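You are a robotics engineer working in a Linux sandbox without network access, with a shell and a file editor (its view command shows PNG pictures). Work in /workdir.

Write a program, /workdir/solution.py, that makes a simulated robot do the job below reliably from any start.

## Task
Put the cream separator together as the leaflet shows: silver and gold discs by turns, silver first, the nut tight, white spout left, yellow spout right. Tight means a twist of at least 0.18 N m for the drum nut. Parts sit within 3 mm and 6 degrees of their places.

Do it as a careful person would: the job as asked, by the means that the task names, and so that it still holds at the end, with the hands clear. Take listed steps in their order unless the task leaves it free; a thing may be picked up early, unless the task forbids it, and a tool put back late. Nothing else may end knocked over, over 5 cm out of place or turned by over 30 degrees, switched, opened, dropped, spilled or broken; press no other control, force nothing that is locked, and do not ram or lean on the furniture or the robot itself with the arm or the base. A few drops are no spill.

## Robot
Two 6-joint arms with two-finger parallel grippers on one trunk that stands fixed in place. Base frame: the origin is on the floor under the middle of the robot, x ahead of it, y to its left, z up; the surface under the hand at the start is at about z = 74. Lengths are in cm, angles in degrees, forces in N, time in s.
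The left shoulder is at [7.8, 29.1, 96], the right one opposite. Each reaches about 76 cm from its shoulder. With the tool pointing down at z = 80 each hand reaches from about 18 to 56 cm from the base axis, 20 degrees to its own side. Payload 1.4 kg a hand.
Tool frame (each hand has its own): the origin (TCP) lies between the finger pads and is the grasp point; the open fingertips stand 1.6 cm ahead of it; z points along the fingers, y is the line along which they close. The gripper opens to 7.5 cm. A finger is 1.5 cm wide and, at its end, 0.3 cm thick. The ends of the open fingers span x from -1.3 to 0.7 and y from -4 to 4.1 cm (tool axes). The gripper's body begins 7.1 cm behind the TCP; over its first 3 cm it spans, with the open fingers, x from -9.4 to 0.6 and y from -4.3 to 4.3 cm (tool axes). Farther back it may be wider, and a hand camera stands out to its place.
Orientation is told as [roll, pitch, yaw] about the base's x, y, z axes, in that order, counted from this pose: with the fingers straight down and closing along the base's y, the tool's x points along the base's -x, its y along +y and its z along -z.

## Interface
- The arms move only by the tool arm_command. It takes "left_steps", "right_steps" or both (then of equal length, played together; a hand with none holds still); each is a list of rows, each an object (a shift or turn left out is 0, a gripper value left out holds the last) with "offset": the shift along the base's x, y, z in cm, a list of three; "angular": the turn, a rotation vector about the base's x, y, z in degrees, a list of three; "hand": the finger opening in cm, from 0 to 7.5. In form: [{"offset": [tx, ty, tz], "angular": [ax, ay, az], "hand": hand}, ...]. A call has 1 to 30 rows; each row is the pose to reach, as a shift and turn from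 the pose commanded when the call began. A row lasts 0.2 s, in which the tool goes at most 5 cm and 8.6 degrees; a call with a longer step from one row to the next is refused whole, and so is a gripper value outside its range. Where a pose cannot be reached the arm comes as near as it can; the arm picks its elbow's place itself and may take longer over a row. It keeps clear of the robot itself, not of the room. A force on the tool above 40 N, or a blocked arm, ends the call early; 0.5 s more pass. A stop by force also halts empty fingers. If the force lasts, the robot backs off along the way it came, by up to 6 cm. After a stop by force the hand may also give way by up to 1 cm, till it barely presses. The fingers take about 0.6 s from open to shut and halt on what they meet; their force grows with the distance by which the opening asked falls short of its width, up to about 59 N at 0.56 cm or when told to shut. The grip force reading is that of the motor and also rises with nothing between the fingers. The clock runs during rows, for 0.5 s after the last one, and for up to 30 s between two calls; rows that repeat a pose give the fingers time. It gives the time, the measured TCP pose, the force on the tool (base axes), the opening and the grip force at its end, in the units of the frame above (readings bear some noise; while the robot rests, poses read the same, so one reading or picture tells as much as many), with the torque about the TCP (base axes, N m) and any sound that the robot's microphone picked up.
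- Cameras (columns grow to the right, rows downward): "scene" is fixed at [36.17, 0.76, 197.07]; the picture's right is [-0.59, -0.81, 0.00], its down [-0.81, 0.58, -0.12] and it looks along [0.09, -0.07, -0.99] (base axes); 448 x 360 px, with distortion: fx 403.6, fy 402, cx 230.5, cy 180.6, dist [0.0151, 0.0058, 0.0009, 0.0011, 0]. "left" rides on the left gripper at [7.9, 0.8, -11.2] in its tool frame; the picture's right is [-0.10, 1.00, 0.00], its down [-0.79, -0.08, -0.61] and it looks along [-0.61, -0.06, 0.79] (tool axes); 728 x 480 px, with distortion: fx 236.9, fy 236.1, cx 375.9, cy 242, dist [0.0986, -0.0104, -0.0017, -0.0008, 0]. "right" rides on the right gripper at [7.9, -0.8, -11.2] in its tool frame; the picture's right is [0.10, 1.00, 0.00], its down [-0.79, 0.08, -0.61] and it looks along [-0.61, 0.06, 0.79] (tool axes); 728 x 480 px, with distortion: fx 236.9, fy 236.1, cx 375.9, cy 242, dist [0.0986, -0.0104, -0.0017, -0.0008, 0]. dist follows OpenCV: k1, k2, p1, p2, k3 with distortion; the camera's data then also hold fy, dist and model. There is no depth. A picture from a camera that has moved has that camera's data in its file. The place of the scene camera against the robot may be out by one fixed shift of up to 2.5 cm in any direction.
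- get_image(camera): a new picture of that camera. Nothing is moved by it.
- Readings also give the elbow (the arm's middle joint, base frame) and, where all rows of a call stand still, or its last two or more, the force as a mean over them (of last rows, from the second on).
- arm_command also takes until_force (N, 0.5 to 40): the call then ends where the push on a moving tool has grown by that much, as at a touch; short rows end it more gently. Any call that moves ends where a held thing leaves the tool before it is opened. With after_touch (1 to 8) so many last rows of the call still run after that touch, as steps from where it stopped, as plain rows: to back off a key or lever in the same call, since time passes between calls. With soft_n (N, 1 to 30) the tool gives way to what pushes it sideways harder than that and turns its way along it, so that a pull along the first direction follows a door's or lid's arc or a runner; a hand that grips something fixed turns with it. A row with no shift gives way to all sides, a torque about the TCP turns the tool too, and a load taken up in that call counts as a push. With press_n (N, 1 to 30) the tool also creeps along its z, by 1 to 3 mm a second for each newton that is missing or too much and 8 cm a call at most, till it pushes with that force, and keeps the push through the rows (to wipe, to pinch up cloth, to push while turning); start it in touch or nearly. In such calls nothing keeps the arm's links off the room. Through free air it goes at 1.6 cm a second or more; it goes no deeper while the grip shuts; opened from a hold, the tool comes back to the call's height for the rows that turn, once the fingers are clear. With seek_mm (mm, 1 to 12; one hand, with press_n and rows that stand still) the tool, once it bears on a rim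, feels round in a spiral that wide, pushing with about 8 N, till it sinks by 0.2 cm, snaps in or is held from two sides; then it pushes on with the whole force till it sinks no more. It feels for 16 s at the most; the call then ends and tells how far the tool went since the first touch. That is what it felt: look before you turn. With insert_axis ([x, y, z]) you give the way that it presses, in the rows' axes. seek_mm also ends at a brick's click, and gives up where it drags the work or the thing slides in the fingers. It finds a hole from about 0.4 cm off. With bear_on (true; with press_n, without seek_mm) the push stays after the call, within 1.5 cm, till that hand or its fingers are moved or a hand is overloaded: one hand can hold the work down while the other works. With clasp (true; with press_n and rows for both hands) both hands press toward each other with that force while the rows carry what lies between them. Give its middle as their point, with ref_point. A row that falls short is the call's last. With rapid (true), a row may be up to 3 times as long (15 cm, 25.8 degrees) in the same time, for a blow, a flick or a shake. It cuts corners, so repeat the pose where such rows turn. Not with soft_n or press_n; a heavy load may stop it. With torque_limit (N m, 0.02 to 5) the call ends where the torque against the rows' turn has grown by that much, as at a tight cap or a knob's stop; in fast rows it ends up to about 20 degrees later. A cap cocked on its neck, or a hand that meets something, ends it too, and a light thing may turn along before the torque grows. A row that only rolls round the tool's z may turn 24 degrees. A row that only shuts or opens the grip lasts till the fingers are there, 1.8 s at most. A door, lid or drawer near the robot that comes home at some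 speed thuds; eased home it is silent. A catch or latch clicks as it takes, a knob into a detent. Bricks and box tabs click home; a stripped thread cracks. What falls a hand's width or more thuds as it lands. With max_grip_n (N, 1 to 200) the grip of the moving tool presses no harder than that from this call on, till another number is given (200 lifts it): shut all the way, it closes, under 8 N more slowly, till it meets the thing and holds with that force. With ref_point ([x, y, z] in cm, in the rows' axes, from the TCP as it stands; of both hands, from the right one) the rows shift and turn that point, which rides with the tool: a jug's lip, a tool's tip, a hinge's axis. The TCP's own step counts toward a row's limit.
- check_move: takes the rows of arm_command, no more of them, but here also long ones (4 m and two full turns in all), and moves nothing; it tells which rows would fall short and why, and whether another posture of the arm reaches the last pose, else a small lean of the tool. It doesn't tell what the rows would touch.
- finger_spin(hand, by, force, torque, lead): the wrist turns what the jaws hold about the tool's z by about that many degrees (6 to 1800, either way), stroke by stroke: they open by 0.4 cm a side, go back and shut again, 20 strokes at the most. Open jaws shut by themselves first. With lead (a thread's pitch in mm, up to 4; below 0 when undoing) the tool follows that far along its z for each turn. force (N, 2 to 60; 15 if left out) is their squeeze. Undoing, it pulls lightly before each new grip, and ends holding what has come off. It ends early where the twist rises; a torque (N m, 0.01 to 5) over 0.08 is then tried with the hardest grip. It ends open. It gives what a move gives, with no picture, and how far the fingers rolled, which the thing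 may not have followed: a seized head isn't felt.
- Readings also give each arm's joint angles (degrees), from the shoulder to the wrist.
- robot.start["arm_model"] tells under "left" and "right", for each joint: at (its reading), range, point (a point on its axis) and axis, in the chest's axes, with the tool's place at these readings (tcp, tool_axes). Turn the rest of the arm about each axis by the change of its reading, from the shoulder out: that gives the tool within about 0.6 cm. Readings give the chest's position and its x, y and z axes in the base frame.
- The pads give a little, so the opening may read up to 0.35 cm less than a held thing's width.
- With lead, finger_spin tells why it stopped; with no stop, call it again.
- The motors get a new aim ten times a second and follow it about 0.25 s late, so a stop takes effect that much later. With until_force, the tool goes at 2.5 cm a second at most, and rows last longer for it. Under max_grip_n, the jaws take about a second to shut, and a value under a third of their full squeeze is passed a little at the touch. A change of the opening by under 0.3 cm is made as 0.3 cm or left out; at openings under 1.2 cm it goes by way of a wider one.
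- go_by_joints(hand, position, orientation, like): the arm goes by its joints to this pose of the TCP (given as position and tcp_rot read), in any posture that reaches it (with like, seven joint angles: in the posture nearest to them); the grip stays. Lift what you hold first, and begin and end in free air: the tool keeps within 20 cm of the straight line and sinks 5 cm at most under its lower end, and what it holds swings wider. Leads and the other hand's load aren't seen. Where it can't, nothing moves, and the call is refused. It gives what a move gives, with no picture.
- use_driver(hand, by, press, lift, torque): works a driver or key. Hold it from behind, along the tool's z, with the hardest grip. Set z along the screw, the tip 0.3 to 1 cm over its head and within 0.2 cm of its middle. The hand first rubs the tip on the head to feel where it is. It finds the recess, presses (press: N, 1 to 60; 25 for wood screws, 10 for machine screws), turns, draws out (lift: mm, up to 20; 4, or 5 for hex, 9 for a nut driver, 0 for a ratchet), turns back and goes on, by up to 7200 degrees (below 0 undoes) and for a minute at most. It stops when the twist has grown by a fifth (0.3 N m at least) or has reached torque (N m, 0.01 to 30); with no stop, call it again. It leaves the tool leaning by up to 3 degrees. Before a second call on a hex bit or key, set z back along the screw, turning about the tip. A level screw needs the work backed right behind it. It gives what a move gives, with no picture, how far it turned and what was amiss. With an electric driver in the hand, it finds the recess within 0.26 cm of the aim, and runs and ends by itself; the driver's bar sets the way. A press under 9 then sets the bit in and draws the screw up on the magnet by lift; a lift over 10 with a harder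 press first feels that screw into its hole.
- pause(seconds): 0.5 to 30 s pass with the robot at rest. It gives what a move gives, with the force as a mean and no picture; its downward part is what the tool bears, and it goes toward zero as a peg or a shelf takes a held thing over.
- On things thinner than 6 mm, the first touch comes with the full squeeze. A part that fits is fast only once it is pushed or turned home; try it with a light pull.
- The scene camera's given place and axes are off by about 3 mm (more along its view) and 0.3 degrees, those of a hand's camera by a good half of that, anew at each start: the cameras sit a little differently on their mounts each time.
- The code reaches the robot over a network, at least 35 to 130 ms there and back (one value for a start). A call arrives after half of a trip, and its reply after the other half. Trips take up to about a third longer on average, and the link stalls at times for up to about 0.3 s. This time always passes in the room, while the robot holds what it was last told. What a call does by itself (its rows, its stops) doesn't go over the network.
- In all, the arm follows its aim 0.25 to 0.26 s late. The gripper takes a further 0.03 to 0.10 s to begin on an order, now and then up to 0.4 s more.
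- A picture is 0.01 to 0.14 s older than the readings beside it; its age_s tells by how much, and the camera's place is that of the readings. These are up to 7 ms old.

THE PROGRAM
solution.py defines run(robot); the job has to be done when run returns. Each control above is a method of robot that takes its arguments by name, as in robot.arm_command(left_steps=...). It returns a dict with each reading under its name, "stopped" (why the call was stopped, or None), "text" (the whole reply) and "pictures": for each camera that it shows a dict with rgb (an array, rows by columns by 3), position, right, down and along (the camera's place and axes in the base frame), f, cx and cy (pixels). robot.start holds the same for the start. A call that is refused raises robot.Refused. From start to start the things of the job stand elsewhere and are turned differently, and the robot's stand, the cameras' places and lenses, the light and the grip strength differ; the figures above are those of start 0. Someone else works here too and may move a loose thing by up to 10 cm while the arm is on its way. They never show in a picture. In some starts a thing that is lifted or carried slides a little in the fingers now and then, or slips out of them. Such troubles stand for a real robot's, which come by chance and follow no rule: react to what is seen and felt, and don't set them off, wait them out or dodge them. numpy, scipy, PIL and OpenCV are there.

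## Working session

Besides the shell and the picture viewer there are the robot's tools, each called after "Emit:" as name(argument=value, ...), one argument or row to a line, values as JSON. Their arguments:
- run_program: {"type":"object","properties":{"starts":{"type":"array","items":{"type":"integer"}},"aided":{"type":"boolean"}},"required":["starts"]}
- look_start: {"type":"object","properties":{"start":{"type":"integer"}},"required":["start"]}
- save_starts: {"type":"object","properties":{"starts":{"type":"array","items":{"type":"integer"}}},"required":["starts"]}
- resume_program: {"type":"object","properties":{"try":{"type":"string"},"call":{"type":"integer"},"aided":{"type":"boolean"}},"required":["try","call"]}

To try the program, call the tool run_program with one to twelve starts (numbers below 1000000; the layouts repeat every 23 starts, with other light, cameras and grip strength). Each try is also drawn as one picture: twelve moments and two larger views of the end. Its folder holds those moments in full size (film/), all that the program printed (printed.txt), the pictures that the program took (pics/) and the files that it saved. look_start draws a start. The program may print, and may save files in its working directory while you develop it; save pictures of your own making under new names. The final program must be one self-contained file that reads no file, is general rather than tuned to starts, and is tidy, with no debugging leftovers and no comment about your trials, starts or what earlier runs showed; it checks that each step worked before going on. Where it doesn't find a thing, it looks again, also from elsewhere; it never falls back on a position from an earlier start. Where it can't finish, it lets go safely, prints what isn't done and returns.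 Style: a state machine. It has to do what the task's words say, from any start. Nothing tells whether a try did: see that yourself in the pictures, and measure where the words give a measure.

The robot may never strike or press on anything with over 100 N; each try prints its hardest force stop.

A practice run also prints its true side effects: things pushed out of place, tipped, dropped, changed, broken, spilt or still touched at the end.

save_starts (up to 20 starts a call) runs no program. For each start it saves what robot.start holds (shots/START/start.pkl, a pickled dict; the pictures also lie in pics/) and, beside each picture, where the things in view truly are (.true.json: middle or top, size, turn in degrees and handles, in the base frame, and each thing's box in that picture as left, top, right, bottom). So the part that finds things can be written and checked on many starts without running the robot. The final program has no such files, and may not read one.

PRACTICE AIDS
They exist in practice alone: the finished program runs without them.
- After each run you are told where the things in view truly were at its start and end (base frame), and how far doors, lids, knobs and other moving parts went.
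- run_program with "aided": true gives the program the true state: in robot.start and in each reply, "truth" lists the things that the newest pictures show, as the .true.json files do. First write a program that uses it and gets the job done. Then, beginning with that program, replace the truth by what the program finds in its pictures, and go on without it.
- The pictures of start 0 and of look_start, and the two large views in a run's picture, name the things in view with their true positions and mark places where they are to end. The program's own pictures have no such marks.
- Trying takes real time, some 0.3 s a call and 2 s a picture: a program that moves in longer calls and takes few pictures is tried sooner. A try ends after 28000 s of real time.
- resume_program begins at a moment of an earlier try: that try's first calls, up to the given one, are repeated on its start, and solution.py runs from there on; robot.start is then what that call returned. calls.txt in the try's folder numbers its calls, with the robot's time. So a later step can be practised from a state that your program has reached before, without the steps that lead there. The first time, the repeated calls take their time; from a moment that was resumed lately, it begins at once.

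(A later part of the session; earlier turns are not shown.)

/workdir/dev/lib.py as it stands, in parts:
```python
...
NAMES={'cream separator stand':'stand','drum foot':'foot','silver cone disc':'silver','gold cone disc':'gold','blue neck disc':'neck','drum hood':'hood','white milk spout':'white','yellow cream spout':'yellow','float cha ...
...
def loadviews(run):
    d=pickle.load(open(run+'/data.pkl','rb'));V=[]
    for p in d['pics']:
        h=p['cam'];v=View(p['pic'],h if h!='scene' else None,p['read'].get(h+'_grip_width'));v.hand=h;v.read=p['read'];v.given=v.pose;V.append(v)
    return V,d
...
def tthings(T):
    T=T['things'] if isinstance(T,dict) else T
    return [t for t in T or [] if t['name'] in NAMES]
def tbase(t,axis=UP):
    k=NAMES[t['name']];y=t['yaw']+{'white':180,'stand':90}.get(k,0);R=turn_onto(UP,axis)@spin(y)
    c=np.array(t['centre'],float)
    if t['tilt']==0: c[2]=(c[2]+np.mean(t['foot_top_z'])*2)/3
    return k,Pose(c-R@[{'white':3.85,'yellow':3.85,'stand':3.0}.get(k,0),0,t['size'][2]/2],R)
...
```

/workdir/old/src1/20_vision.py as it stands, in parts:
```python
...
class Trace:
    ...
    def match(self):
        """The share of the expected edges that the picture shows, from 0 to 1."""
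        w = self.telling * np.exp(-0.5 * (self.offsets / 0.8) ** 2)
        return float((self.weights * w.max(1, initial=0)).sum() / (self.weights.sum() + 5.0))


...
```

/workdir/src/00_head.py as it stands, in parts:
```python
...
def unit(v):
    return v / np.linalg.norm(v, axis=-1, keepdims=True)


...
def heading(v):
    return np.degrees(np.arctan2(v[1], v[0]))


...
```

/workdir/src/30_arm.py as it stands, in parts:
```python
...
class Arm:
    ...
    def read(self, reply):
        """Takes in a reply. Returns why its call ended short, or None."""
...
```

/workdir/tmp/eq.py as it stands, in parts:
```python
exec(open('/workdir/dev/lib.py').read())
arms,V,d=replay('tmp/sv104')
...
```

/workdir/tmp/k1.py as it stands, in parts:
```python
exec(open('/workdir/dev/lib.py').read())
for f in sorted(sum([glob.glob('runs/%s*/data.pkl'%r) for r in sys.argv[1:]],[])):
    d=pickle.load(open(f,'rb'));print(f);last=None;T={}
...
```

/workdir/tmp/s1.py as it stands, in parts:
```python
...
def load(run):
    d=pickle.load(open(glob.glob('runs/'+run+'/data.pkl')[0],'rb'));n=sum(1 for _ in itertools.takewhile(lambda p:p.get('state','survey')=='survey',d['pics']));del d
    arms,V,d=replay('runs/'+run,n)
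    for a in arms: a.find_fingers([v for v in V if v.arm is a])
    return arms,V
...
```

```bash
cd /workdir; cat src/10_vision.py
```

```text
# ---------------------------------------------------------------- pictures and edge fitting

# Outline of the left hand in its own picture, shut and wide open; the right hand is its mirror image.
FINGER_OUTLINES = np.array([
    [[[375, 209], [380, 225], [385, 330], [313, 330], [317, 300], [365, 238]],
     [[314, 214], [320, 228], [319, 360], [207, 328], [215, 313], [288, 243]]],
    [[[378, 209], [372, 222], [372, 330], [445, 330], [432, 287], [388, 237]],
     [[441, 203], [438, 215], [449, 330], [577, 330], [540, 292], [470, 238]]]], float)
PALM_OUTLINE = np.array([[205, 318], [585, 305], [585, 480], [205, 480]], float)
FINE = 4096     # to save memory, tones and grains are kept as whole numbers, so many to the unit


class View:
    """One picture with its lens and the pose of its camera (x right, y down, z along)."""

    def __init__(self, picture, hand=None, opening=None):
        rgb = np.ascontiguousarray(picture["rgb"])
        self.focal = np.array([picture["f"], picture.get("fy", picture["f"])], float)
        self.centre = np.array([picture["cx"], picture["cy"]], float)
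        self.dist = np.array(picture.get("dist", np.zeros(5)), float)
        self.pose = Pose(picture["position"], squared_up([picture["right"], picture["down"], picture["along"]]))
        self.size = np.array(rgb.shape[1::-1])
        self.white = max(float(np.percentile(rgb[::4, ::4, 1], 90)), 100.0)
        r, g, b = cv2.split(cv2.GaussianBlur(rgb.astype(np.float32), (0, 0), 0.5) * (FINE / self.white))
        self.tone = cv2.merge([(r + g + b) / 3, 0.9 * (r - g), 0.7 * ((r + g) / 2 - b)]).astype(np.int16)
        self.free = np.ones(rgb.shape[:2], np.uint8)
        if hand:
            for outline in [f[0] + opening / 7.5 * (f[1] - f[0]) for f in FINGER_OUTLINES] + [PALM_OUTLINE]:
                outline = outline if hand == "left" else outline * [-1, 1] + [2 * self.centre[0], 0]
                cv2.fillPoly(self.free, [np.round(outline).astype(np.int32)], 0)
            self.free = cv2.erode(self.free, np.ones((9, 9), np.uint8))
        self.free[:3], self.free[-3:], self.free[:, :3], self.free[:, -3:] = 0, 0, 0, 0
        self.smooth = cv2.GaussianBlur(rgb, (0, 0), 1.0)

    @cached_property
    def grain(self):
        """At each pixel, the doubled direction of the edge there; its length tells how clear the edge is."""
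        gx, gy = (cv2.Sobel(self.tone, cv2.CV_32F, *d, scale=1.5 / 8) for d in ((1, 0), (0, 1)))
        xx, xy, yy = (gx * gx).sum(2), (gx * gy).sum(2), (gy * gy).sum(2)
        energy = xx + yy + (0.07 * (self.tone[..., 0] + np.float32(0.2 * FINE))) ** 2
        return cv2.GaussianBlur(np.dstack([xx - yy, 2 * xy]) * (FINE / energy[..., None]), (0, 0), 0.8).astype(np.int16)

    def likeness(self, colour, pixels):
        """How well some pixels keep within a colour's three ranges, from 0 to 1."""
        r, g, b = np.moveaxis(self.lookup(self.smooth, pixels).astype(np.float32) + 4, -1, 0)
        out = 1.0
        for hue, (low, high), soft in zip(np.log([r / g, b / g, (r + g + b) / 3 / self.white]), colour, (0.08, 0.12, 0.3)):
            out = out * np.clip(0.5 + np.minimum(hue - low, high - hue) / (2 * soft), 0, 1)
        return out

    def project(self, points):
        """Pixels of points in the base frame; what lies outside the lens's field gets a far pixel."""
        c = (points - self.pose.p) @ self.pose.R
        depth = np.maximum(c[..., 2], 1e-3)
        x, y = c[..., 0] / depth, c[..., 1] / depth
        r2 = np.minimum(x * x + y * y, 4.0)
        k1, k2, p1, p2, k3 = self.dist
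        k = 1 + r2 * (k1 + r2 * (k2 + r2 * k3))
        uv = np.stack([x * k + 2 * p1 * x * y + p2 * (r2 + 2 * x * x),
                       y * k + 2 * p2 * x * y + p1 * (r2 + 2 * y * y)], -1)
        return np.where(r2[..., None] < 4.0, uv * self.focal + self.centre, -1e3)

    def sees(self, pixels):
        i = np.clip(np.round(pixels).astype(int), 0, self.size - 1)
        return self.free[i[..., 1], i[..., 0]] > 0

    def pixel_size(self, point):
        """About how many centimetres a pixel spans at that point."""
        return max((point - self.pose.p) @ self.pose.axis, 4.0) / self.focal[0]

    @staticmethod
    def lookup(image, pixels):
        """Bilinear values of an image at an array of pixels of any shape."""
        flat = pixels.reshape(-1, 2)
        padded = np.zeros((len(flat) // 512 * 512 + 512, 2), np.float32)
        padded[:len(flat)] = flat
        out = cv2.remap(image, padded.reshape(-1, 512, 2), None, cv2.INTER_LINEAR, borderMode=cv2.BORDER_REPLICATE)
        return out.reshape(len(padded), -1)[:len(flat)].reshape(pixels.shape[:-1] + image.shape[2:])

    def share(self, colour, points):
        """The mean likeness to a colour over the last axis of some points, and the part of them in sight."""
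        pixels = self.project(points)
        seen = self.sees(pixels)
        return (self.likeness(colour, pixels) * seen).sum(-1) / (seen.sum(-1) + 1e-6), seen.mean(-1)

    def edge_peaks(self, pixels, normals, reach):
        """For each point: the offsets of the edges along its normal, and how telling each is (0 to 1)."""
        s = np.arange(-reach - 1.5, reach + 1.6, 0.5)
        line = pixels[:, None] + s[:, None] * normals[:, None]
        side = 1.2 * normals[:, None, ::-1] * [1, -1]
        tone = sum(self.lookup(self.tone, line + k * side) / np.float32(3 * FINE) for k in (-1, 0, 1))
        step = np.linalg.norm(tone[:, 3:] - tone[:, :-3], axis=2)
        clear = self.sees(line)
        a, b, c = step[:, :-2], step[:, 1:-1], step[:, 2:]
        peak = (b > a) & (b >= c) & clear[:, 4:-1] & clear[:, 1:-4]
        offsets = (s[4:-1] + s[1:-4]) / 2 + 0.25 * (a - c) / np.minimum(a - 2 * b + c, -1e-6) * peak
        faint = 0.06 * ((tone[:, 4:-1, 0] + tone[:, 1:-4, 0]) / 2 + 0.2)
        return offsets, peak * b * b / (b * b + faint * faint)

    def edge_score(self, points, tangents, weights):
        """How well edges through the points, along the tangents, fit the picture; sums over the last axis."""
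        pixels = self.project(points)
        t = self.project(points + 0.02 * tangents) - pixels
        t /= np.linalg.norm(t, axis=-1, keepdims=True) + 1e-9
        facing = np.stack([t[..., 1] ** 2 - t[..., 0] ** 2, -2 * t[..., 0] * t[..., 1]], -1)
        weights = weights * self.sees(pixels)
        return (weights * (self.lookup(self.grain, pixels) * facing).sum(-1)).sum(-1) / FINE, weights.sum(-1)


class Shape:
    """A body of revolution, by a closed profile of (radius, height, weight of the edge at that corner).

    Lines (start, end, weight) and rods (start, end, radius, weight) are what tells its turn about its axis."""

    def __init__(self, profile, colour=None, lines=(), rods=(), period=360.0):
        self.profile = np.array(profile, float)
        self.colour, self.period = colour, period
        self.lines = [(np.array(a, float), np.array(b, float), w) for a, b, w in lines]
        self.rods = [(np.array(a, float), np.array(b, float), r, w) for a, b, r, w in rods]
        self.radius, self.height = self.profile[:, :2].max(0)
        self.middle = UP * self.height / 2
        self.extent = max([np.hypot(self.radius, self.height / 2)] + [np.linalg.norm(b - self.middle) + r for _, b, r, _ in self.rods])

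    def laid(self, R):
        """The pose in which the body has some orientation, its middle over the origin and its lowest point level with it."""
        lowest = (self.profile[:, 1] * R[2, 2] - self.profile[:, 0] * np.hypot(*R[:2, 2])).min()
        return Pose([*-(R @ self.middle)[:2], -lowest], R)

    def skin(self, count):
        """Points spread evenly over the surface."""
        corners = self.profile[:, :2]
        areas = np.linalg.norm(np.diff(corners, axis=0), axis=1) * (corners[1:, 0] + corners[:-1, 0])
        edges = np.r_[0, np.cumsum(areas)] / areas.sum()
        r, z = (np.interp((np.arange(count) + 0.5) / count, edges, c) for c in corners.T)
        a = 2.39996 * np.arange(count)
        return np.c_[r * np.cos(a), r * np.sin(a), z]

    @cached_property
    def landmarks(self):
        """A few points that span the body."""
        return np.vstack([self.skin(14)] + [rod[:2] for rod in self.rods])

    @cached_property
    def balls(self):
        """Centres and radii of small balls that stand for the body when it is carried."""
        out = [np.c_[self.skin(160), np.zeros(160)]]
        out += [np.c_[np.linspace(a, b, 6), np.full(6, r)] for a, b, r, _ in self.rods]
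        return np.vstack(out)

    @cached_property
    def distance_map(self):
        solid = np.zeros((int(20 * (self.height + 4)), int(20 * (self.radius + 2))), np.uint8)
        cv2.fillPoly(solid, [np.round(20 * (self.profile[:, :2] + [0, 2])).astype(np.int32)], 1)
        return (cv2.distanceTransform(1 - solid, cv2.DIST_L2, 5) - cv2.distanceTransform(solid, cv2.DIST_L2, 5)) / 20

    def distance(self, points):
        """Signed distance of points in the body's frame from its surface."""
        place = np.stack([np.hypot(points[..., 0], points[..., 1]), points[..., 2] + 2], -1)
        inside = np.clip(place, 0, [self.radius + 1.9, self.height + 3.9])
        out = View.lookup(self.distance_map, 20 * inside) + 0.8 * np.linalg.norm(place - inside, axis=-1)
        for a, b, r, _ in self.rods:
            u = np.clip((points - a) @ (b - a) / ((b - a) @ (b - a)), 0, 1)
            out = np.minimum(out, np.linalg.norm(points - a - u[..., None] * (b - a), axis=-1) - r)
        return out

    def hides(self, eye, points):
        """Which points lie behind the body as seen from the eye (all in the body's frame)."""
        (r0, z0), (r1, z1) = self.profile[:, :2].T, np.roll(self.profile[:, :2], -1, 0).T
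        z1 = np.where(abs(z1 - z0) < 1e-3, z0 + 1e-3, z1)
        d = unit(eye - points)
        slope = (r1 - r0) / (z1 - z0)
        r = r0 + slope * (points[:, 2:] - z0)
        dr = slope * d[:, 2:]
        a = (d[:, :2] ** 2).sum(1)[:, None] - dr * dr
        b = (d[:, :2] * points[:, :2]).sum(1)[:, None] - r * dr
        c = (points[:, :2] ** 2).sum(1)[:, None] - r * r
        det = b * b - a * c
        root = np.sqrt(np.maximum(det, 0))
        far = np.linalg.norm(eye - points, axis=1)[:, None]
        hidden = np.zeros(len(points), bool)
        for sign in (-1, 1):
            t = (-b + sign * root) / np.where(abs(a) < 1e-9, 1e-9, a)
            u = (points[:, 2:] + t * d[:, 2:] - z0) / (z1 - z0)
            hidden |= ((det > 0) & (t > 0.08) & (t < far) & (u >= 0) & (u <= 1)).any(1)
        return hidden

    @staticmethod
    def stroke(a, b, weight, spacing, place=-1.0):
        n = int(np.clip(np.linalg.norm(b - a) / spacing, 2, 40))
        u = (np.arange(n)[:, None] + 0.5) / n
        return np.c_[a + u * (b - a), np.tile(np.r_[unit(b - a), weight], (n, 1)), place + u]

    def round_edges(self, eye, spacing):
        found = []
        far, bearing = np.hypot(eye[0], eye[1]), np.arctan2(eye[1], eye[0])
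        for i, (r, z, weight) in enumerate(self.profile):
            if weight > 0:
                n = int(np.clip(2 * np.pi * r / spacing, 12, 140))
                a = bearing + (np.arange(n) + 0.5) * 2 * np.pi / n
                c, s, one = np.cos(a), np.sin(a), np.ones(n)
                found.append(np.c_[r * c, r * s, z * one, -s, c, 0 * one, weight * one, i * one])
            r1, z1 = self.profile[(i + 1) % len(self.profile), :2]
            grazing = (r - (r1 - r) / (z1 - z) * (z - eye[2])) / (far + 1e-6) if z1 - z > 0.35 else 1.0
            if abs(grazing) < 0.97:
                for a in np.degrees(bearing + np.array([-1, 1]) * np.arccos(grazing)):
                    found.append(self.stroke(r * level(a) + z * UP, r1 * level(a) + z1 * UP, 1.0, spacing, i))
        return found

    def straight_edges(self, eye, spacing):
        found = [self.stroke(a, b, weight, spacing) for a, b, weight in self.lines]
        for a, b, r, weight in self.rods:
            side = r * unit(np.cross(b - a, eye - a))
            found += [self.stroke(a + k * side, b + k * side, weight, spacing) for k in (-1, 1) if weight]
        return found

    def outline(self, eye, spacing, round_edges=True, straight_edges=False):
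        """Points, tangents, weights and profile places of the edges that show from the eye."""
        found = np.vstack([np.zeros((0, 8))] + (self.round_edges(eye, spacing) if round_edges else [])
                          + (self.straight_edges(eye, spacing) if straight_edges else []))
        found = found[~self.hides(eye, found[:, :3] + 0.01 * unit(found[:, :3] * [1, 1, 0] + 1e-9))]
        return found[:, :3], found[:, 3:6], found[:, 6], found[:, 7]


class Trace:
    """A body's expected edges in one view, and the picture's edges near them."""

    def __init__(self, view, shape, pose, reach, hiders=(), turned=False):
        spacing = 4.0 * view.pixel_size(pose(shape.middle))
        local, tangents, weights, places = shape.outline(pose.inverse()(view.pose.p), spacing, True, turned)
        points = pose(local)
        pixels = view.project(points)
        along = view.project(pose(local + 0.02 * tangents)) - pixels
        keep = view.sees(pixels) & (np.linalg.norm(along, axis=1) > 0.016 / spacing)
        for other, other_pose in hiders:
            back = other_pose.inverse()
            keep[keep] = ~other.hides(back(view.pose.p), back(points[keep]))
        self.shown = weights[keep].sum() / (weights.sum() + 1e-9)
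        self.points, self.pixels, self.weights, self.places = points[keep], pixels[keep], weights[keep], places[keep]
        normals = unit(along[keep])[:, ::-1] * [1, -1]
        moved = view.project(self.points[:, None] + 0.01 * np.eye(3)) - self.pixels[:, None]
        self.slope = np.einsum("nij,nj->ni", moved, normals) / 0.01
        self.offsets, self.telling = view.edge_peaks(self.pixels, normals, reach)

    def jacobian(self, about):
        """Pixels along each normal per shift of the body and per turn of it about a point."""
        return np.c_[self.slope, np.cross(self.points - about, self.slope)]

    def pull(self, shift, blur):
        """Where the nearby edges draw each point, and how firmly."""
        w = self.telling * np.exp(-0.5 * ((self.offsets - shift[:, None]) / blur) ** 2)
        total = w.sum(1)
        return (w * self.offsets).sum(1) / (total + 1e-9), self.weights * total / (total + 0.25)

    def hits(self):
        """The weight of the expected edges that the picture shows."""
        return float(self.weights @ (self.telling * np.exp(-0.5 * (self.offsets / 0.8) ** 2)).max(1, initial=0))


def spread(across, up, lean, turn_=0.1):
    """Covariance of a pose from how far it may be off: level and upright (cm), lean and turn (degrees)."""
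    return np.diag(np.r_[across, across, up, np.radians([lean, lean, turn_])] ** 2)


def levered(doubt, lever):
    """The covariance of a pose at the end of a lever from the point to which a covariance refers."""
    slope = np.block([[np.eye(3), np.cross(lever, np.eye(3))], [np.zeros((3, 3)), np.eye(3)]])
    return slope @ doubt @ slope.T


BLURS = (2, 1.3, 0.9, 0.8)
WIDE_BLURS = (8, 5, 3.5, 2.5, 1.8, 1.3, 0.9, 0.8)


class Fit:
    """A rigid group of bodies [(shape, pose in the group)], moved from a guess onto the edges of one picture or more."""

    def __init__(self, view, group, guess, doubt, hiders=(), turned=False, blurs=BLURS, expected=None, more=()):
        self.view, self.more, self.group, self.hiders, self.turned, self.pose = view, more, group, list(hiders), turned, guess
        expected = expected or guess
        prior = np.linalg.inv(doubt)
        for blur in blurs:
            traces = self.trace(2.5 * blur + 0.5)
            slopes = [t.jacobian(self.pose.p) for t in traces]
            off = np.r_[self.pose.p - expected.p, turn_vector(self.pose.R @ expected.R.T)]
            trust = 1 / blur ** 2 / (1 + sum(t.weights.sum() for t in traces) / 150)
            step = np.zeros(6)
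            for _ in range(4):
                self.information, pull = np.zeros((6, 6)), -prior @ off
                for t, J in zip(traces, slopes):
                    aim, w = t.pull(J @ step, blur)
                    self.information += trust * J.T @ (J * w[:, None])
                    pull += trust * J.T @ (w * aim)
                step = np.linalg.solve(self.information + prior, pull)
            self.pose = Pose(self.pose.p + step[:3], turn(step[3:]) @ self.pose.R)
        self.doubt = np.linalg.inv(self.information + prior)
        self.traces = self.trace(2.0)
        self.weight = sum(t.weights.sum() for t in self.traces)
        self.match = sum(t.hits() for t in self.traces) / (self.weight + 5.0)
        self.shown = self.traces[0].shown

    def trace(self, reach):
        bodies = [(shape, self.pose * place) for shape, place in self.group]
        return [Trace(view, *body, reach, self.hiders + [b for b in bodies if b is not body], self.turned)
                for view in (self.view, *self.more) for body in bodies]


def best_fit(view, shape, guesses, doubt, hiders, blurs=BLURS, expected=None):
    """The best of a body's fits from some guesses; the first has a small lead."""
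    fits = [Fit(view, [(shape, Pose())], guess, doubt, hiders, True, blurs, expected) for guess in guesses]
    return max(fits, key=lambda fit: fit.match + 0.02 * (fit is fits[0]))


def turned_about(shape, pose):
    """A pose, and the same turned a little either way if that shows on the body."""
    return [pose] + [pose * Pose(R=spin(angle)) for angle in (-7, -3.5, 3.5, 7) if shape.lines]


def leaning(shape, pose):
    """A slender body's pose tipped a little to each side."""
    return [pose.turned(turn(0.07 * level(a)), pose.p) for a in range(0, 360, 45) if shape.height > 5 * shape.radius]


def shift_scores(view, shape, pose, shifts, hiders):
    """For each of some small shifts of a body: how much of its outline a picture shows, and how much it could."""
    spacing = max(5 * view.pixel_size(pose(shape.middle)), 0.12 * shape.radius)
    local, tangents, weights, _ = shape.outline(pose.inverse()(view.pose.p), spacing)
    points, keep = pose(local), np.ones(len(local), bool)
    for other, other_pose in hiders:
        keep &= ~other.hides(other_pose.inverse()(view.pose.p), other_pose.inverse()(points))
    points, tangents, weights = points[keep], tangents[keep] @ pose.R.T, weights[keep]
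    t = view.project(points + 0.02 * tangents) - view.project(points)
    t /= np.linalg.norm(t, axis=1, keepdims=True) + 1e-9
    facing = np.c_[t[:, 1] ** 2 - t[:, 0] ** 2, -2 * t[:, 0] * t[:, 1]]
    pixels = view.project(points + shifts[:, None])
    w = weights * view.sees(pixels)
    return np.array([(w * (view.lookup(view.grain, pixels) * facing).sum(2)).sum(1) / FINE, w.sum(1) + 0.2 * weights.sum() + 1])


def align(view, shape, pose, reach, depth, hiders=()):
    """The pose shifted across the line of sight and along it to where the edges fit best, and that score."""
    sight = unit(pose(shape.middle) - view.pose.p)
    size = view.pixel_size(pose(shape.middle))
    across = unit(np.cross(sight, view.pose.R[:, 1]))
    s = np.arange(-np.ceil(reach / size / 1.3), np.ceil(reach / size / 1.3) + 1) * size * 1.3
    shifts = (s[:, None, None] * across + s[None, :, None] * np.cross(sight, across)).reshape(-1, 3)
    shifts = shifts[np.linalg.norm(shifts, axis=1) < reach + size]
    stride = 1.5 * size * np.linalg.norm(pose.p - view.pose.p) / max(shape.radius, shape.height / 2)
    layers = stride * np.arange(-np.round(depth / stride), np.round(depth / stride) + 1)
    shifts = (shifts + layers[:, None, None] * sight).reshape(-1, 3)
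    scores = np.concatenate([np.divide(*shift_scores(view, shape, pose, some, hiders)) for some in np.array_split(shifts, len(shifts) // 800 + 1)])
    return pose.shifted(shifts[scores.argmax()]), scores.max()


def turn_scores(view, shape, pose, turns, hiders=()):
    """Evidence in one picture for each of some turns (degrees) of a body about its own axis."""
    scores = []
    for angle in turns:
        turned = pose * Pose(R=spin(angle))
        local, tangents, weights, _ = shape.outline(turned.inverse()(view.pose.p), 0.3, False, True)
        points = turned(local)
        for other, other_pose in hiders:
            weights = weights * ~other.hides(other_pose.inverse()(view.pose.p), other_pose.inverse()(points))
        total, weight = view.edge_score(points, tangents @ turned.R.T, weights)
        scores.append(total - 0.15 * weight)
    return np.array(scores)


def colour_peaks(view, shape, rest, area, count):
    """The places in an area (x and y limits) where a body resting as given would best cover its colour."""
    step = float(np.clip(0.2 * shape.radius, 0.4, 0.9))
    x, y = np.meshgrid(np.arange(*area[0], step), np.arange(*area[1], step))
    places = np.stack([x, y, 0 * x], -1)
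    middles = places + rest(shape.middle)
    near = view.sees(view.project(middles)) & (np.linalg.norm(middles - view.pose.p, axis=2) < 32 + 4 * shape.radius)
    score = np.zeros(x.shape, np.float32)
    score[near], seen = view.share(shape.colour, places[near][:, None] + rest(0.9 * (shape.skin(36) - shape.middle) + shape.middle))
    near[near] = (score[near] > 0.3) & (seen > 0.55)
    score[~near] = 0
    skin = rest(shape.skin(36)) - rest(shape.middle)
    sight = unit(middles[near] - view.pose.p)[:, None]
    flat = skin - (skin * sight).sum(2, keepdims=True) * sight
    across = unit(np.cross(sight, UP))
    a = np.radians(np.arange(0, 360, 30))[:, None]
    ways = np.cos(a) * across + np.sin(a) * np.cross(sight, across)
    halo = ways * (np.einsum("nkj,nmj->nkm", ways, flat).max(2, keepdims=True) * 1.1 + 0.6)
    score[near] -= 0.6 * view.share(shape.colour, middles[near][:, None] + halo)[0]
    window = np.ones((2 * int(0.8 * shape.radius / step) + 1,) * 2, np.uint8)
    score += 1e-5 * np.random.default_rng(0).random(score.shape).astype(np.float32)
    peaks = np.argwhere((score == cv2.dilate(score, window)) & (score > 0.2))
    return [rest.shifted(places[i, j]) for i, j in sorted(peaks, key=lambda p: -score[p[0], p[1]])[:count]]
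```

```bash
cd /workdir; export OMP_NUM_THREADS=1 OPENBLAS_NUM_THREADS=1; cat > tmp/r1.py <<'E'
exec(open('/workdir/dev/lib.py').read())
import re,collections
R=collections.defaultdict(list)
for f in sorted(sum([glob.glob('runs/%s*/data.pkl'%r) for r in sys.argv[1:]],[])):
    d=pickle.load(open(f,'rb'));T={};by={}
    for p in d['pics']:
        new={NAMES[t['name']]:t for t in tthings(p['truth'])}
        T=T|new; by[p['call']]=(p,T,new)
    for l in open(f.replace('data.pkl','log.txt')):
        m=re.match(r'(\d+)\s+(lined|lowered \w+|placed \w+) \[(.*?)\]',l)
        if not m or int(m[1]) not in by: continue
        p,T,new=by[int(m[1])];k=p['held'][0] if m[2][0]=='l' else m[2].split()[1]
        if k not in('white','yellow','chamber','float','bowl','plug') or k not in new: continue
        ax=np.mean([tbase(T[x])[1].p[:2] for x in('stand','hood','nut')],0)
        e=np.array(m[3].split(),float)[:2]-(tbase(T[k])[1].p[:2]-ax)
        s=unit(ax-p['pose'][0][:2]);
        R[k,m[2].split()[0],p['cam']].append(np.r_[e,e@s,s[0]*e[1]-s[1]*e[0],heading(s)])
for k in sorted(R,key=lambda k:(['white','yellow','chamber','float','bowl','plug'].index(k[0]),k)):
    a=np.array(R[k]);print(k,len(a),'xy',a.mean(0)[:2],a.std(0)[:2],'sight/cross',a.mean(0)[2:4],a.std(0)[2:4],'head',a[:,4].mean().round(),a[:,4].std().round())
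E
python3 tmp/r1.py 053
```

```text
Traceback (most recent call last):
  File "/workdir/tmp/r1.py", line 14, in <module>
    ax=np.mean([tbase(T[x])[1].p[:2] for x in('stand','hood','nut')],0)
                      ~^^^
KeyError: 'nut'
```

```bash
cd /workdir; cat src/40_survey.py | sed -n 200,309p
```

```text
            arm.offsets, arm.flex, arm.shift, shift, twist = np.split(x[columns_of[arm]], [6, 12, 15, 18])
            arm.mount = Pose(mounts[arm].p + shift, turn(twist) @ mounts[arm].R)
            usual = np.mean([view.q for view in views if view.arm is arm], 0)
            tool, slope = error_slopes(arm, usual, False)
            add(columns_of[arm], slope[:3], np.eye(3) / TIP_DOUBT ** 2, tool.p - arm.chain(usual)[0].p)
        for view in views:
            camera, slope = error_slopes(view.arm, view.q, True)
            own = x[columns_of[view]]
            view.pose, slopes[view] = Pose(camera.p + own[:3], turn(own[3:]) @ camera.R), np.hstack([slope, np.eye(6)])
        if step == rounds:
            return
        for thing in things:
            off = np.r_[0, 0, thing.pose.p[2] - REST[thing.kind], cross(UP, thing.pose.axis)]
            strange = (off[2] / 0.15) ** 2 + (off[3:] @ off[3:]) / np.radians(1.5) ** 2
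            firm = np.r_[0, 0, 0.06 ** -2, [np.radians(0.5) ** -2] * 3] / (1 + strange * step / 3) ** 2
            add(columns_of[thing], np.eye(6), np.diag(firm), off)
            for s in thing.sightings:
                seen, axes = s.pose, np.kron(np.eye(2), s.view.pose.R)
                weight = axes @ s.information @ axes.T
                miss = np.r_[thing.pose.p - seen.p, cross(seen.axis, thing.pose.axis)]
                lever = np.block([[np.eye(3), np.cross(seen.p - s.view.pose.p, np.eye(3))], [np.zeros((3, 3)), np.eye(3)]])
                add(np.r_[columns_of[s.view.arm], columns_of[s.view], columns_of[thing]], np.hstack([-lever @ slopes[s.view], np.eye(6)]),
                    weight / (1 + miss @ weight @ miss / (12 if step else 3000)), miss)
        change = np.linalg.solve(H, pull)
        x[:first_thing] += change[:first_thing]
        for thing in things:
            d = change[columns_of[thing]]
            thing.pose = Pose(thing.pose.p + d[:3], turn(d[3:]) @ thing.pose.R)


def refit(view, thing, others, doubt, reach=0.0, turned=False):
    """A known thing fitted anew in a picture, or None where the picture doesn't show it."""
    if not in_sight(view, *thing.body):
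        return None
    hiders = hiders_of(view, thing.pose, [t for t in others if t is not thing])
    guesses = [thing.pose] + ([align(view, thing.shape, thing.pose, reach, reach, hiders)[0]] if reach else [])
    if turned:
        fit = best_fit(view, thing.shape, [pose for guess in guesses for pose in turned_about(thing.shape, guess)], doubt, hiders)
    else:
        fit = max((Fit(view, [(thing.shape, Pose())], guess, doubt, hiders) for guess in guesses), key=lambda f: f.match)
    return fit if convincing(fit, thing.shape, 0.4, 0.6) else None


def held_pose(view, thing, others):
    """The pose of the part in the hand, or None. It may have swung about the pinch or slid in it; if it is hidden, it stays."""
    shape, tool, hiders = thing.shape, view.arm.pose, hiders_of(view, thing.pose, others)
    pinch = tool(0.7 * UP)

    def swung(angle, axis=tool.R[:, 1]):
        return thing.pose.turned(turn(axis * np.radians(angle)), pinch)

    guesses = turned_about(shape, thing.pose) + [swung(angle) for angle in (-8, -4, 4, 8) if shape.extent > 4]
    guesses += [swung(angle, thing.pose.axis) for angle in (-6, -3, 3, 6) if PINCHES[thing.kind].offset and not shape.lines]
    fit = best_fit(view, shape, guesses, levered(spread(0.12, 0.3, 4, 4), thing.pose.p - pinch), hiders, WIDE_BLURS[3:], thing.pose)
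    if fit.shown < 0.4:
        return thing.pose
    if fit.match < 0.6:
        guesses = [align(view, shape, swung(angle), 1.5, 0.5, hiders)[0] for angle in (0, -15, 15, -30, 30, -45, 45)]
        slid = best_fit(view, shape, guesses, spread(0.4, 0.4, 10, 10), hiders, WIDE_BLURS[1:])
        fit = slid if slid.match > max(fit.match + 0.08, 0.42) else fit
    note('  held m %.2f w %.0f shown %.2f' % (fit.match, fit.weight, fit.shown), level=1)
    return fit.pose if convincing(fit, shape, 0.33, 0.6) else None


def standing(kind):
    """The ways in which a part may stand, the likeliest first."""
    return [[Pose(UP * height)] for height in sorted({REST[kind], TRAY, TABLE}, reverse=kind != "stand")]


def lying(kind):
    """The ways in which a part may lie on its side."""
    rests = [SHAPES[kind].laid(turn(np.radians(SIDES[kind]) * level(angle))) for angle in range(0, 360, 10) if kind in SIDES]
    return [[rest.shifted(UP * height) for height in (TRAY, TABLE) for rest in rests]] * bool(rests)


def fuse(fits):
    """The pose on which the fits in several pictures agree."""
    first = fits[0].pose
    weights = [np.linalg.inv(fit.doubt + spread(0.1, 0.1, 0.2, 0.2)) for fit in fits]
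    offs = [np.r_[fit.pose.p - first.p, turn_vector(fit.pose.R @ first.R.T)] for fit in fits]
    step = np.linalg.solve(sum(weights), sum(w @ off for w, off in zip(weights, offs)))
    return Pose(first.p + step[:3], turn(step[3:]) @ first.R)


def find_turn(views, thing, others):
    """Turns a thing about its axis to where its spout, crank or marks show. Returns how clear that is."""
    turns = np.arange(0, thing.shape.period, 3.0)
    scores = sum(turn_scores(view, thing.shape, pose, turns, hiders_of(view, pose, [t for t in others if t is not thing]))
                 for view, pose in views)
    best = turns[scores.argmax()]
    thing.pose = thing.pose * Pose(R=spin(best))
    return scores.max() - scores[abs(wrap(turns - best, thing.shape.period)) > 15].max()


def work_out(arms, views):
    """All parts that some pictures show; the arms are calibrated on the way, first on the parts of a plain colour."""
    sightings = [s for view in views for kind in ("gold", "silver", "neck", "yellow", "chamber", "float", "stand") for s in detect(view, kind)]
    for reach in (4.0, 2.0):
        things = gather(sightings, reach)
        calibrate(arms, views, things)
    for last in (False, True):
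        things = [t for t in things if confirm(views, t, things) > SHOWN]
        calibrate(arms, views, things, 4)
        for kind in sorted(SHAPES, key=lambda kind: -SHAPES[kind].radius):
            things += find(views, kind, things, standing(kind)[:3 if last else 1])
        calibrate(arms, views, things, 4)
    for thing in things:
        if thing.shape.lines:
            find_turn([(s.view, Pose(s.pose.p, thing.pose.R)) for s in thing.sightings], thing, things)
    return [Thing(thing.kind, thing.pose) for thing in things]
```

```bash
cd /workdir; export OMP_NUM_THREADS=1 OPENBLAS_NUM_THREADS=1; python3 - <<'E'
import pickle
d=pickle.load(open('runs/053_start117/data.pkl','rb'))
S=set()
for p in d['pics']:
    T=p['truth'];T=T['things'] if isinstance(T,dict) else T
    S|={t['name'] for t in T or []}
print(S)
p=d['pics'][-1];print(p['truth'])
E
cat tmp/q1.py | head -30
```

```text
{'silver cone disc', 'cream separator stand', 'white milk spout', 'gold cone disc', 'float chamber', 'drum foot', 'drum hood', 'red float', 'yellow cream spout', 'blue neck disc'}
[{'name': 'cream separator stand', 'centre': [40.6, -9.0, 79.9], 'size': [15.0, 21.0, 11.8], 'yaw': -90.0, 'tilt': 0, 'foot_top_z': [74.0, 85.8]}, {'name': 'drum foot', 'centre': [37.6, -9.0, 88.8], 'size': [6.7, 6.7, 9.7], 'yaw': -95.0, 'tilt': 0, 'foot_top_z': [84.0, 93.7]}, {'name': 'silver cone disc', 'centre': [37.6, -8.9, 85.9], 'size': [5.5, 5.5, 1.7], 'yaw': -146.0, 'tilt': 0, 'foot_top_z': [85.1, 86.8]}, {'name': 'gold cone disc', 'centre': [37.6, -8.9, 86.3], 'size': [5.5, 5.5, 1.7], 'yaw': -165.0, 'tilt': 0, 'foot_top_z': [85.5, 87.2]}, {'name': 'silver cone disc', 'centre': [37.6, -8.9, 89.1], 'size': [5.5, 5.5, 1.7], 'yaw': -113.0, 'tilt': 0, 'foot_top_z': [88.2, 89.9]}, {'name': 'gold cone disc',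 'centre': [37.6, -8.9, 88.7], 'size': [5.5, 5.5, 1.7], 'yaw': -155.0, 'tilt': 0, 'foot_top_z': [87.8, 89.5]}, {'name': 'silver cone disc', 'centre': [37.6, -8.9, 87.5], 'size': [5.5, 5.5, 1.7], 'yaw': -165.0, 'tilt': 0, 'foot_top_z': [86.6, 88.3]}, {'name': 'gold cone disc', 'centre': [37.6, -8.9, 87.1], 'size': [5.5, 5.5, 1.7], 'yaw': -139.0, 'tilt': 0, 'foot_top_z': [86.3, 88.0]}, {'name': 'silver cone disc', 'centre': [37.6, -8.9, 88.3], 'size': [5.5, 5.5, 1.7], 'yaw': -134.0, 'tilt': 0, 'foot_top_z': [87.4, 89.1]}, {'name': 'gold cone disc', 'centre': [37.6, -8.9, 87.9], 'size': [5.5, 5.5, 1.7], 'yaw': -165.0, 'tilt': 0, 'foot_top_z': [87.0, 88.7]}, {'name': 'silver cone disc', 'centre': [37.6, -8.9, 86.7], 'size': [5.5, 5.5, 1.7], 'yaw': -127.0, 'tilt': 0, 'foot_top_z': [85.9, 87.6]}, {'name': 'drum hood', 'centre': [37.6, -8.9, 88.6], 'size': [6.5, 6.5, 7.2], 'yaw': -89.0, 'tilt': 0, 'foot_top_z': [85.0, 92.2]}, {'name': 'white milk spout', 'centre': [37.6, -5.1, 87.8], 'size': [19.3, 11.6, 5.6], 'yaw': -91.0, 'tilt': 0, 'foot_top_z': [85.0, 90.6]}, {'name': 'yellow cream spout', 'centre': [37.5, -12.9, 92.2], 'size': [19.3, 11.6, 4.6], 'yaw': -90.0, 'tilt': 0, 'foot_top_z': [89.9, 94.5]}, {'name': 'float chamber', 'centre': [37.4, -9.0, 95.8], 'size': [11.7, 11.7, 4.0], 'yaw': -100.0, 'tilt': 0, 'foot_top_z': [93.8, 97.8]}, {'name': 'red float', 'centre': [37.4, -9.0, 96.1], 'size': [5.2, 5.2, 2.7], 'yaw': 0.0, 'tilt': 0, 'foot_top_z': [94.8, 97.5]}]
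exec(open('/workdir/dev/lib.py').read());exec(open('tmp/T052.py').read())
import re,collections
E=collections.defaultdict(list)
for s,o in TRUE.items():
    print(s,' '.join('%s(%.2f %.2f)'%(k[:2],*v) for k,v in o.items()))
    L=open(f'runs/052_start{s}/log.txt').read()
    for k in o:
        E[k,'true'].append(np.r_[o[k],0])
        for w in('lowered','placed'):
            m=[np.array(x.split(),float) for x in re.findall(w+' '+k+r' \[(.*?)\]',L)]
            for i,x in enumerate(m[-1:] if w=='lowered' else m[:2]): E[k,w+str(i)].append(x-np.r_[o[k],0])
for k,v in E.items(): print(k,np.mean(v,0),np.std(v,0))
```

```bash
cd /workdir; export OMP_NUM_THREADS=1 OPENBLAS_NUM_THREADS=1; sed -i "s/('stand','hood','nut')/('stand','hood','foot')/" tmp/r1.py; python3 tmp/r1.py 053
```

```text
('white', 'lined', 'right') 29 xy [ 0.   -0.02] [0.06 0.06] sight/cross [-0.01 -0.  ] [0.07 0.05] head 12.0 54.0
('white', 'lowered', 'right') 17 xy [ 0.01 -0.  ] [0.04 0.04] sight/cross [0.03 0.  ] [0.03 0.04] head 6.0 48.0
('white', 'placed', 'right') 25 xy [-0.01 -0.01] [0.04 0.04] sight/cross [-0.01  0.  ] [0.04 0.04] head 10.0 39.0
('yellow', 'lined', 'right') 27 xy [-0.01  0.02] [0.07 0.06] sight/cross [0.01 0.02] [0.08 0.05] head 59.0 2.0
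('yellow', 'lowered', 'right') 14 xy [-0.04  0.03] [0.05 0.04] sight/cross [0.01 0.05] [0.05 0.04] head 59.0 2.0
('yellow', 'placed', 'right') 24 xy [0.02 0.02] [0.08 0.05] sight/cross [0.04 0.01] [0.07 0.04] head 32.0 24.0
('chamber', 'lined', 'right') 13 xy [0.06 0.03] [0.07 0.07] sight/cross [ 0.07 -0.01] [0.07 0.07] head 38.0 14.0
('chamber', 'lowered', 'right') 13 xy [0.09 0.02] [0.08 0.06] sight/cross [ 0.08 -0.04] [0.07 0.08] head 40.0 14.0
('chamber', 'placed', 'right') 12 xy [0.1  0.01] [0.07 0.05] sight/cross [ 0.08 -0.05] [0.07 0.07] head 39.0 11.0
('float', 'lined', 'left') 2 xy [0.09 0.1 ] [0.07 0.04] sight/cross [-0.03  0.13] [0.08 0.03] head -56.0 1.0
('float', 'lined', 'right') 10 xy [ 0.12 -0.04] [0.1  0.08] sight/cross [ 0.07 -0.11] [0.1  0.09] head 41.0 5.0
('float', 'lowered', 'left') 1 xy [-0.01  0.09] [0. 0.] sight/cross [-0.08  0.04] [0. 0.] head -58.0 0.0
('float', 'lowered', 'right') 5 xy [ 0.12 -0.  ] [0.11 0.09] sight/cross [ 0.09 -0.08] [0.12 0.08] head 42.0 5.0
('float', 'placed', 'left') 1 xy [0.02 0.06] [0. 0.] sight/cross [-0.04  0.05] [0. 0.] head -57.0 0.0
('float', 'placed', 'right') 5 xy [ 0.11 -0.02] [0.12 0.09] sight/cross [ 0.07 -0.08] [0.12 0.09] head 41.0 5.0
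```

```bash
cd /workdir; for s in 117 120 121 123 124 126; do echo == $s; awk '/pick chamber/{f=1} f' runs/053_start$s/log.txt | grep -E "lined|lowered|low |pick" | awk '/pick float/{exit} {print}' | cut -c1-150; done; echo;  for s in 117 120 121 ; do echo == $s; awk '/pick bowl/{f=1} f' runs/053_start$s/log.txt | grep -E "lined|lowered|low |pick|placed|stack" | cut -c1-150; done; grep -n "HOVER\b.*=\|SLACK.*=" src/*.py | head -3
```

```text
== 117
974 pick chamber right [ 69.69 -32.49  74.64] tilt 45.00 
990   lined [-0.05  0.07 -0.14] lean 0.06
992   low 20.96 [-0.27 -0.1  20.74] [0.5 0.  0.1]
993   low 20.61 [-0.2  -0.17 20.45] [ 0.  -0.1 -0.3]
994   low 20.27 [-0.18 -0.06 20.2 ] [-0.7  0.2 -0.5]
995   low 19.92 [-0.15 -0.13 19.79] [ 0.2  0.  -0.1]
996 lowered chamber [-0.04 -0.02  0.01] proud 0.05 lean 0.4 [ 0.2  0.  -0.1]
1000 STATE pick 17 pic 245
== 120
822 pick chamber right [ 66.62 -34.08  74.51] tilt 35.00 
837   lined [-0.12  0.14 -0.17] lean 0.40
839   low 20.96 [-0.15 -0.01 20.88] [ 0.1 -0.3 -0.7]
840   low 20.61 [-0.1  -0.03 20.67] [ 0.   0.4 -0.5]
841   low 20.27 [-0.07 -0.05 20.38] [ 0.3  0.4 -0.1]
842   low 19.92 [-0.04 -0.06 19.87] [-0.6 -0.1  0.2]
843 lowered chamber [-0.03  0.01  0.05] proud 0.08 lean 0.3 [-0.6 -0.1  0.2]
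847 STATE pick 17 pic 176
== 121
776 pick chamber right [ 66.95 -29.96  74.55] tilt 35.00 
791   lined [ 0.27  0.04 -0.08] lean 0.44
793   low 20.96 [-0.18 -0.17 20.79] [ 0.   0.3 -0.1]
794   low 20.61 [-0.12 -0.02 20.51] [ 0.4 -0.8  0.1]
795   low 20.27 [-0.02 -0.05 20.32] [-0.3  0.7  0.2]
796   low 19.92 [-0.   -0.07 20.  ] [-0.2  1.  -0.5]
797 lowered chamber [-0.07  0.03  0.22] proud 0.23 lean 0.1 [-0.2  1.  -0.5]
801 STATE pick 17 pic 166
== 123
958 pick chamber right [ 68.73 -30.65  74.51] tilt 45.00 
974   lined [ 0.07  0.2  -0.17] lean 0.15
976   low 20.96 [-0.22 -0.19 20.81] [ 0.3  0.1 -0.1]
977   low 20.61 [-0.14 -0.07 20.51] [-0.7  0.3  0.2]
978   low 20.27 [-0.08 -0.13 20.23] [ 0.6  1.1 -0.4]
979   low 19.92 [-0.03 -0.07 19.75] [ 0.2 -0.3 -0.3]
980 lowered chamber [-0.01 -0.07 -0.04] proud 0.03 lean 0.7 [ 0.2 -0.3 -0.3]
984 STATE pick 17 pic 236
== 124
781 pick chamber right [ 65.42 -36.69  74.41] tilt 40.00 
796   lined [ 0.02 -0.15 -0.24] lean 1.33
800   low 20.96 [-0.04 -0.23 20.8 ] [-0.1 -0.3 -0.8]
801   low 20.61 [-0.07 -0.15 20.55] [ 0.4 -0.4  0.1]
802   low 20.27 [-0.06 -0.07 20.16] [-0.3  0.5 -0.7]
803   low 19.92 [-0.1  -0.07 19.83] [ 0.3 -0.3  0. ]
804 lowered chamber [-0.   -0.07  0.03] proud 0.05 lean 0.2 [ 0.3 -0.3  0. ]
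808 STATE pick 17 pic 170
== 126
807 pick chamber right [ 69.02 -28.03  74.58] tilt 45.00 
822   lined [-0.13 -0.02 -0.2 ] lean 1.22
826   low 20.96 [-0.11 -0.21 20.75] [-0.7 -0.2 -0.2]
827   low 20.61 [-0.1  -0.15 20.41] [ 0.1  1.  -0.6]
828   low 20.27 [-0.07 -0.1  20.23] [ 0.5 -0.2 -0.6]
829   low 19.92 [-0.07 -0.08 19.72] [-1.5 -0.7 -0.7]
830 lowered chamber [ 0.03 -0.04 -0.06] proud 0.00 lean 0.6 [-1.5 -0.7 -0.7]
834 STATE pick 17 pic 170

== 117
1029 pick bowl right [ 68.97 -56.73  74.86] tilt 65.00 ASIDE
1045   low 3.17 [-0.25 -0.03  3.05] [ 0.2  0.1 -0.9]
1046   low 2.74 [-0.24  0.02  2.68] [ 0.  -0.6 -1.2]
1047   low 2.31 [-0.28  0.07  2.19] [-0.3 -0.7 -1.1]
1048   low 1.88 [-0.26  0.09  1.65] [-1.4  0.1 -1.2]
1049   low 1.45 [-0.36 -0.09  1.24] [-0.2  0.7 -0.6]
1050   low 1.02 [-0.25  0.06  0.8 ] [ 0.  -0.4 -0.8]
1051   low 0.59 [-0.34 -0.08  0.4 ] [-0.8  0.2 -1.4]
1052   low 0.16 [-0.19 -0.05  0.11] [ 0.5 -0.6 -1.5]
1053   low -0.27 [ 0.13 -0.21  0.06] [-1.6  1.   2. ]
1054   low -0.70 [ 0.44 -0.36  0.09] [-2.   1.7  3.8]
1061 STATE pick 18 pic 258
1061 pick bowl right [ 43.18 -52.14  74.94] tilt 25.00 
1076   stack [-0.15  0.18 -0.01] lean 0.3 m 0.75 w 199 [0.05 0.05 0.07]
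1076   lined [0.06 0.07 0.22] lean 0.68
1078   low 24.26 [-0.12  0.   24.39] [ 2.4  0.8 -1. ]
1079   low 23.91 [-0.1  -0.06 24.11] [ 0.8  1.4 -1.1]
1080   low 23.57 [-0.08 -0.09 23.72] [ 1.5  0.9 -1.1]
1081   low 23.22 [-0.06 -0.04 23.32] [ 0.   0.3 -2.6]
1082   stack [-0.05  0.06  0.04] lean 0.3 m 0.67 w 168 [0.06 0.05 0.07]
1082 lowered bowl [-0.07 -0.02  0.17] proud 0.20 lean 0.3 [ 0.   0.3 -2.6]
1086   stack [ 0.05  0.02 -0.11] lean 0.1 m 0.65 w 140 [0.06 0.06 0.11]
1086 placed bowl [-0.1  -0.03  0.18] lean 0.3 off 0.0 m 0.74 w 411
1086 STATE pick 19 pic 264
1086 pick plug right [ 40.01 -34.59  74.87] tilt 35.00 
1102   stack [-0.1  -0.04  0.01] lean 0.2 m 0.76 w 345 [0.07 0.07 0.02]
1102   lined [ 0.16  0.13 -0.12] lean 0.49
1105   low 27.65 [-0.25 -0.05 27.59] [1.5 1.  1.2]
1106   low 26.50 [-0.19 -0.06 26.51] [1.9 0.4 1.8]
1107   low 25.35 [ 0.06 -0.01 25.47] [2.1 0.2 0.5]
1108   low 24.20 [ 0.04  0.01 24.25] [0.5 0.8 0.2]
1112   stack [-0.07 -0.04  0.06] lean 0.2 m 0.71 w 418 [0.06 0.06 0.02]
1112 placed plug [-0.02  0.09  0.05] lean 0.8 off 0.0 m 0.66 w 84
1114   stack [-0.08 -0.05 -0.01] lean 0.2 m 0.69 w 365 [0.07 0.05 0.02]
1114 placed plug [ 0.04 -0.   -0.02] lean 0.4 off 0.0 m 0.73 w 91
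== 120
875 pick bowl right [ 58.88 -54.65  74.78] tilt 35.00 
892   stack [-0.06 -0.01  0.18] lean 0.2 m 0.72 w 107 [0.1  0.11 0.14]
892   lined [ 0.1   0.2  -0.12] lean 0.04
894   low 24.26 [-0.04 -0.21 24.4 ] [ 0.2  2.1 -2.1]
895   low 23.91 [-0.02 -0.07 24.06] [ 0.1  0.6 -1.7]
896   low 23.57 [-0.08 -0.04 23.77] [ 0.9  0.7 -0.5]
897   low 23.22 [-0.11 -0.02 23.38] [ 1.8  1.8 -2.4]
898   stack [-0.16  0.15  0.28] lean 0.2 m 0.80 w 90 [0.09 0.1  0.14]
898 lowered bowl [-0.   -0.1   0.17] proud 0.19 lean 0.2 [ 1.8  1.8 -2.4]
902   stack [0.01 0.12 0.09] lean 0.2 m 0.69 w 53 [0.13 0.13 0.19]
902 placed bowl [ 0.03 -0.2  -0.07] lean 0.9 off 0.0 m 0.78 w 427
902 STATE pick 19 pic 189
902 pick plug right [ 38.89 -35.19  74.87] tilt 35.00 
927 STATE pick 19 pic 197
927 pick plug right [ 39.06 -35.03  74.76] tilt 35.00 
942   stack [-0.19  0.09 -0.02] lean 0.8 m 0.78 w 367 [0.07 0.06 0.02]
942   lined [-0.09  0.07 -0.11] lean 0.61
944   low 27.65 [-0.12 -0.07 27.62] [1.6 1.5 0.9]
945   low 26.50 [-0.19 -0.04 26.54] [0.5 0.  0.7]
946   low 25.35 [ 0.04 -0.06 25.36] [1.7 1.  0.5]
947   low 24.20 [-0.05  0.   24.22] [1.7 0.9 0.7]
951   stack [-0.51  0.21 -0.06] lean 0.7 m 0.77 w 414 [0.06 0.06 0.02]
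951 placed plug [ 0.05 -0.04  0.04] lean 0.4 off 0.0 m 0.73 w 81
953   stack [-0.23  0.19 -0.04] lean 0.7 m 0.78 w 372 [0.07 0.05 0.02]
953 placed plug [ 0.05 -0.07  0.04] lean 0.3 off 0.0 m 0.72 w 90
== 121
1072 pick bowl right [ 67.56 -54.58  74.81] tilt 50.00 ASIDE
1088   low 3.17 [-0.21  0.04  3.09] [ 0.3 -0.5 -1.1]
1089   low 2.74 [-0.18  0.04  2.7 ] [-0.4  0.  -0.4]
1090   low 2.31 [-0.18  0.1   2.28] [ 0.1  0.1 -0.8]
1091   low 1.88 [-0.18  0.08  1.85] [ 0.4  0.3 -0.4]
1092   low 1.45 [-0.2   0.06  1.42] [ 0.5  0.7 -1.7]
1093   low 1.02 [-0.28 -0.03  0.94] [-0.5  0.1 -2.1]
1094   low 0.59 [-0.14 -0.05  0.64] [0.1 0.5 0.2]
1095   low 0.16 [ 0.08 -0.28  0.45] [-0.8  3.1  5.5]
1102 STATE pick 18 pic 179
1102 pick bowl right [ 35.53 -54.11  74.94] tilt 20.00 
1117   stack [-0.16 -0.03  0.33] lean 0.1 m 0.80 w 130 [0.06 0.08 0.14]
1117   lined [ 0.25  0.18 -0.22] lean 0.48
1119   stack [0.02 0.09 0.07] lean 0.2 m 0.80 w 128 [0.06 0.08 0.15]
1119   lined [-0.03 -0.05  0.25] lean 0.16
1121   low 24.26 [ 0.04 -0.09 24.41] [ 1.5  1.3 -0.6]
1122   low 23.91 [ 0.05 -0.02 24.02] [ 1.3  1.7 -1.6]
1123   low 23.57 [ 0.01 -0.01 23.67] [ 0.8  0.9 -1.4]
1124   low 23.22 [-0.    0.03 23.24] [ 0.9  1.7 -1.1]
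1125   stack [-0.02  0.08  0.04] lean 0.2 m 0.81 w 104 [0.06 0.08 0.13]
1125 lowered bowl [-0.03  0.01  0.16] proud 0.17 lean 0.1 [ 0.9  1.7 -1.1]
1129   stack [-0.15  0.07  0.06] lean 0.3 m 0.78 w 90 [0.06 0.07 0.13]
1129 placed bowl [ 0.05  0.07 -0.03] lean 0.6 off 0.0 m 0.83 w 417
1129 STATE pick 19 pic 186
1129 pick plug right [ 34.63 -35.23  74.91] tilt 35.00 
1146   stack [-0.2   0.11  0.04] lean 0.6 m 0.82 w 349 [0.07 0.07 0.02]
1146   lined [ 0.09  0.2  -0.12] lean 0.60
1148   low 27.65 [-0.22 -0.14 27.56] [1.4 1.5 1. ]
1149   low 26.50 [-0.17 -0.13 26.49] [0.2 0.7 2.1]
1150   low 25.35 [ 0.11  0.07 25.5 ] [1.1 1.1 0. ]
1151   low 24.20 [ 0.09  0.04 24.3 ] [1.6 0.7 1.1]
1155   stack [-0.23  0.08  0.09] lean 0.7 m 0.79 w 418 [0.06 0.06 0.02]
1155 placed plug [-0.02  0.05  0.1 ] lean 0.6 off 0.0 m 0.71 w 84
1157   stack [-0.25  0.26  0.01] lean 0.6 m 0.80 w 376 [0.07 0.05 0.02]
1157 placed plug [0.04 0.03 0.02] lean 0.1 off 0.0 m 0.71 w 90
src/50_plan.py:7:HOVER = 0.8         # how far over the stack a part is lined up
src/50_plan.py:8:SLACK = 0.12        # how far over its seat a part with play is let go, so that the hand doesn't push it aside
src/60_job.py:489:            self.arm.settle(self.tool_for(self.step.entry + HOVER), point=self.arm.hold.p)
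```

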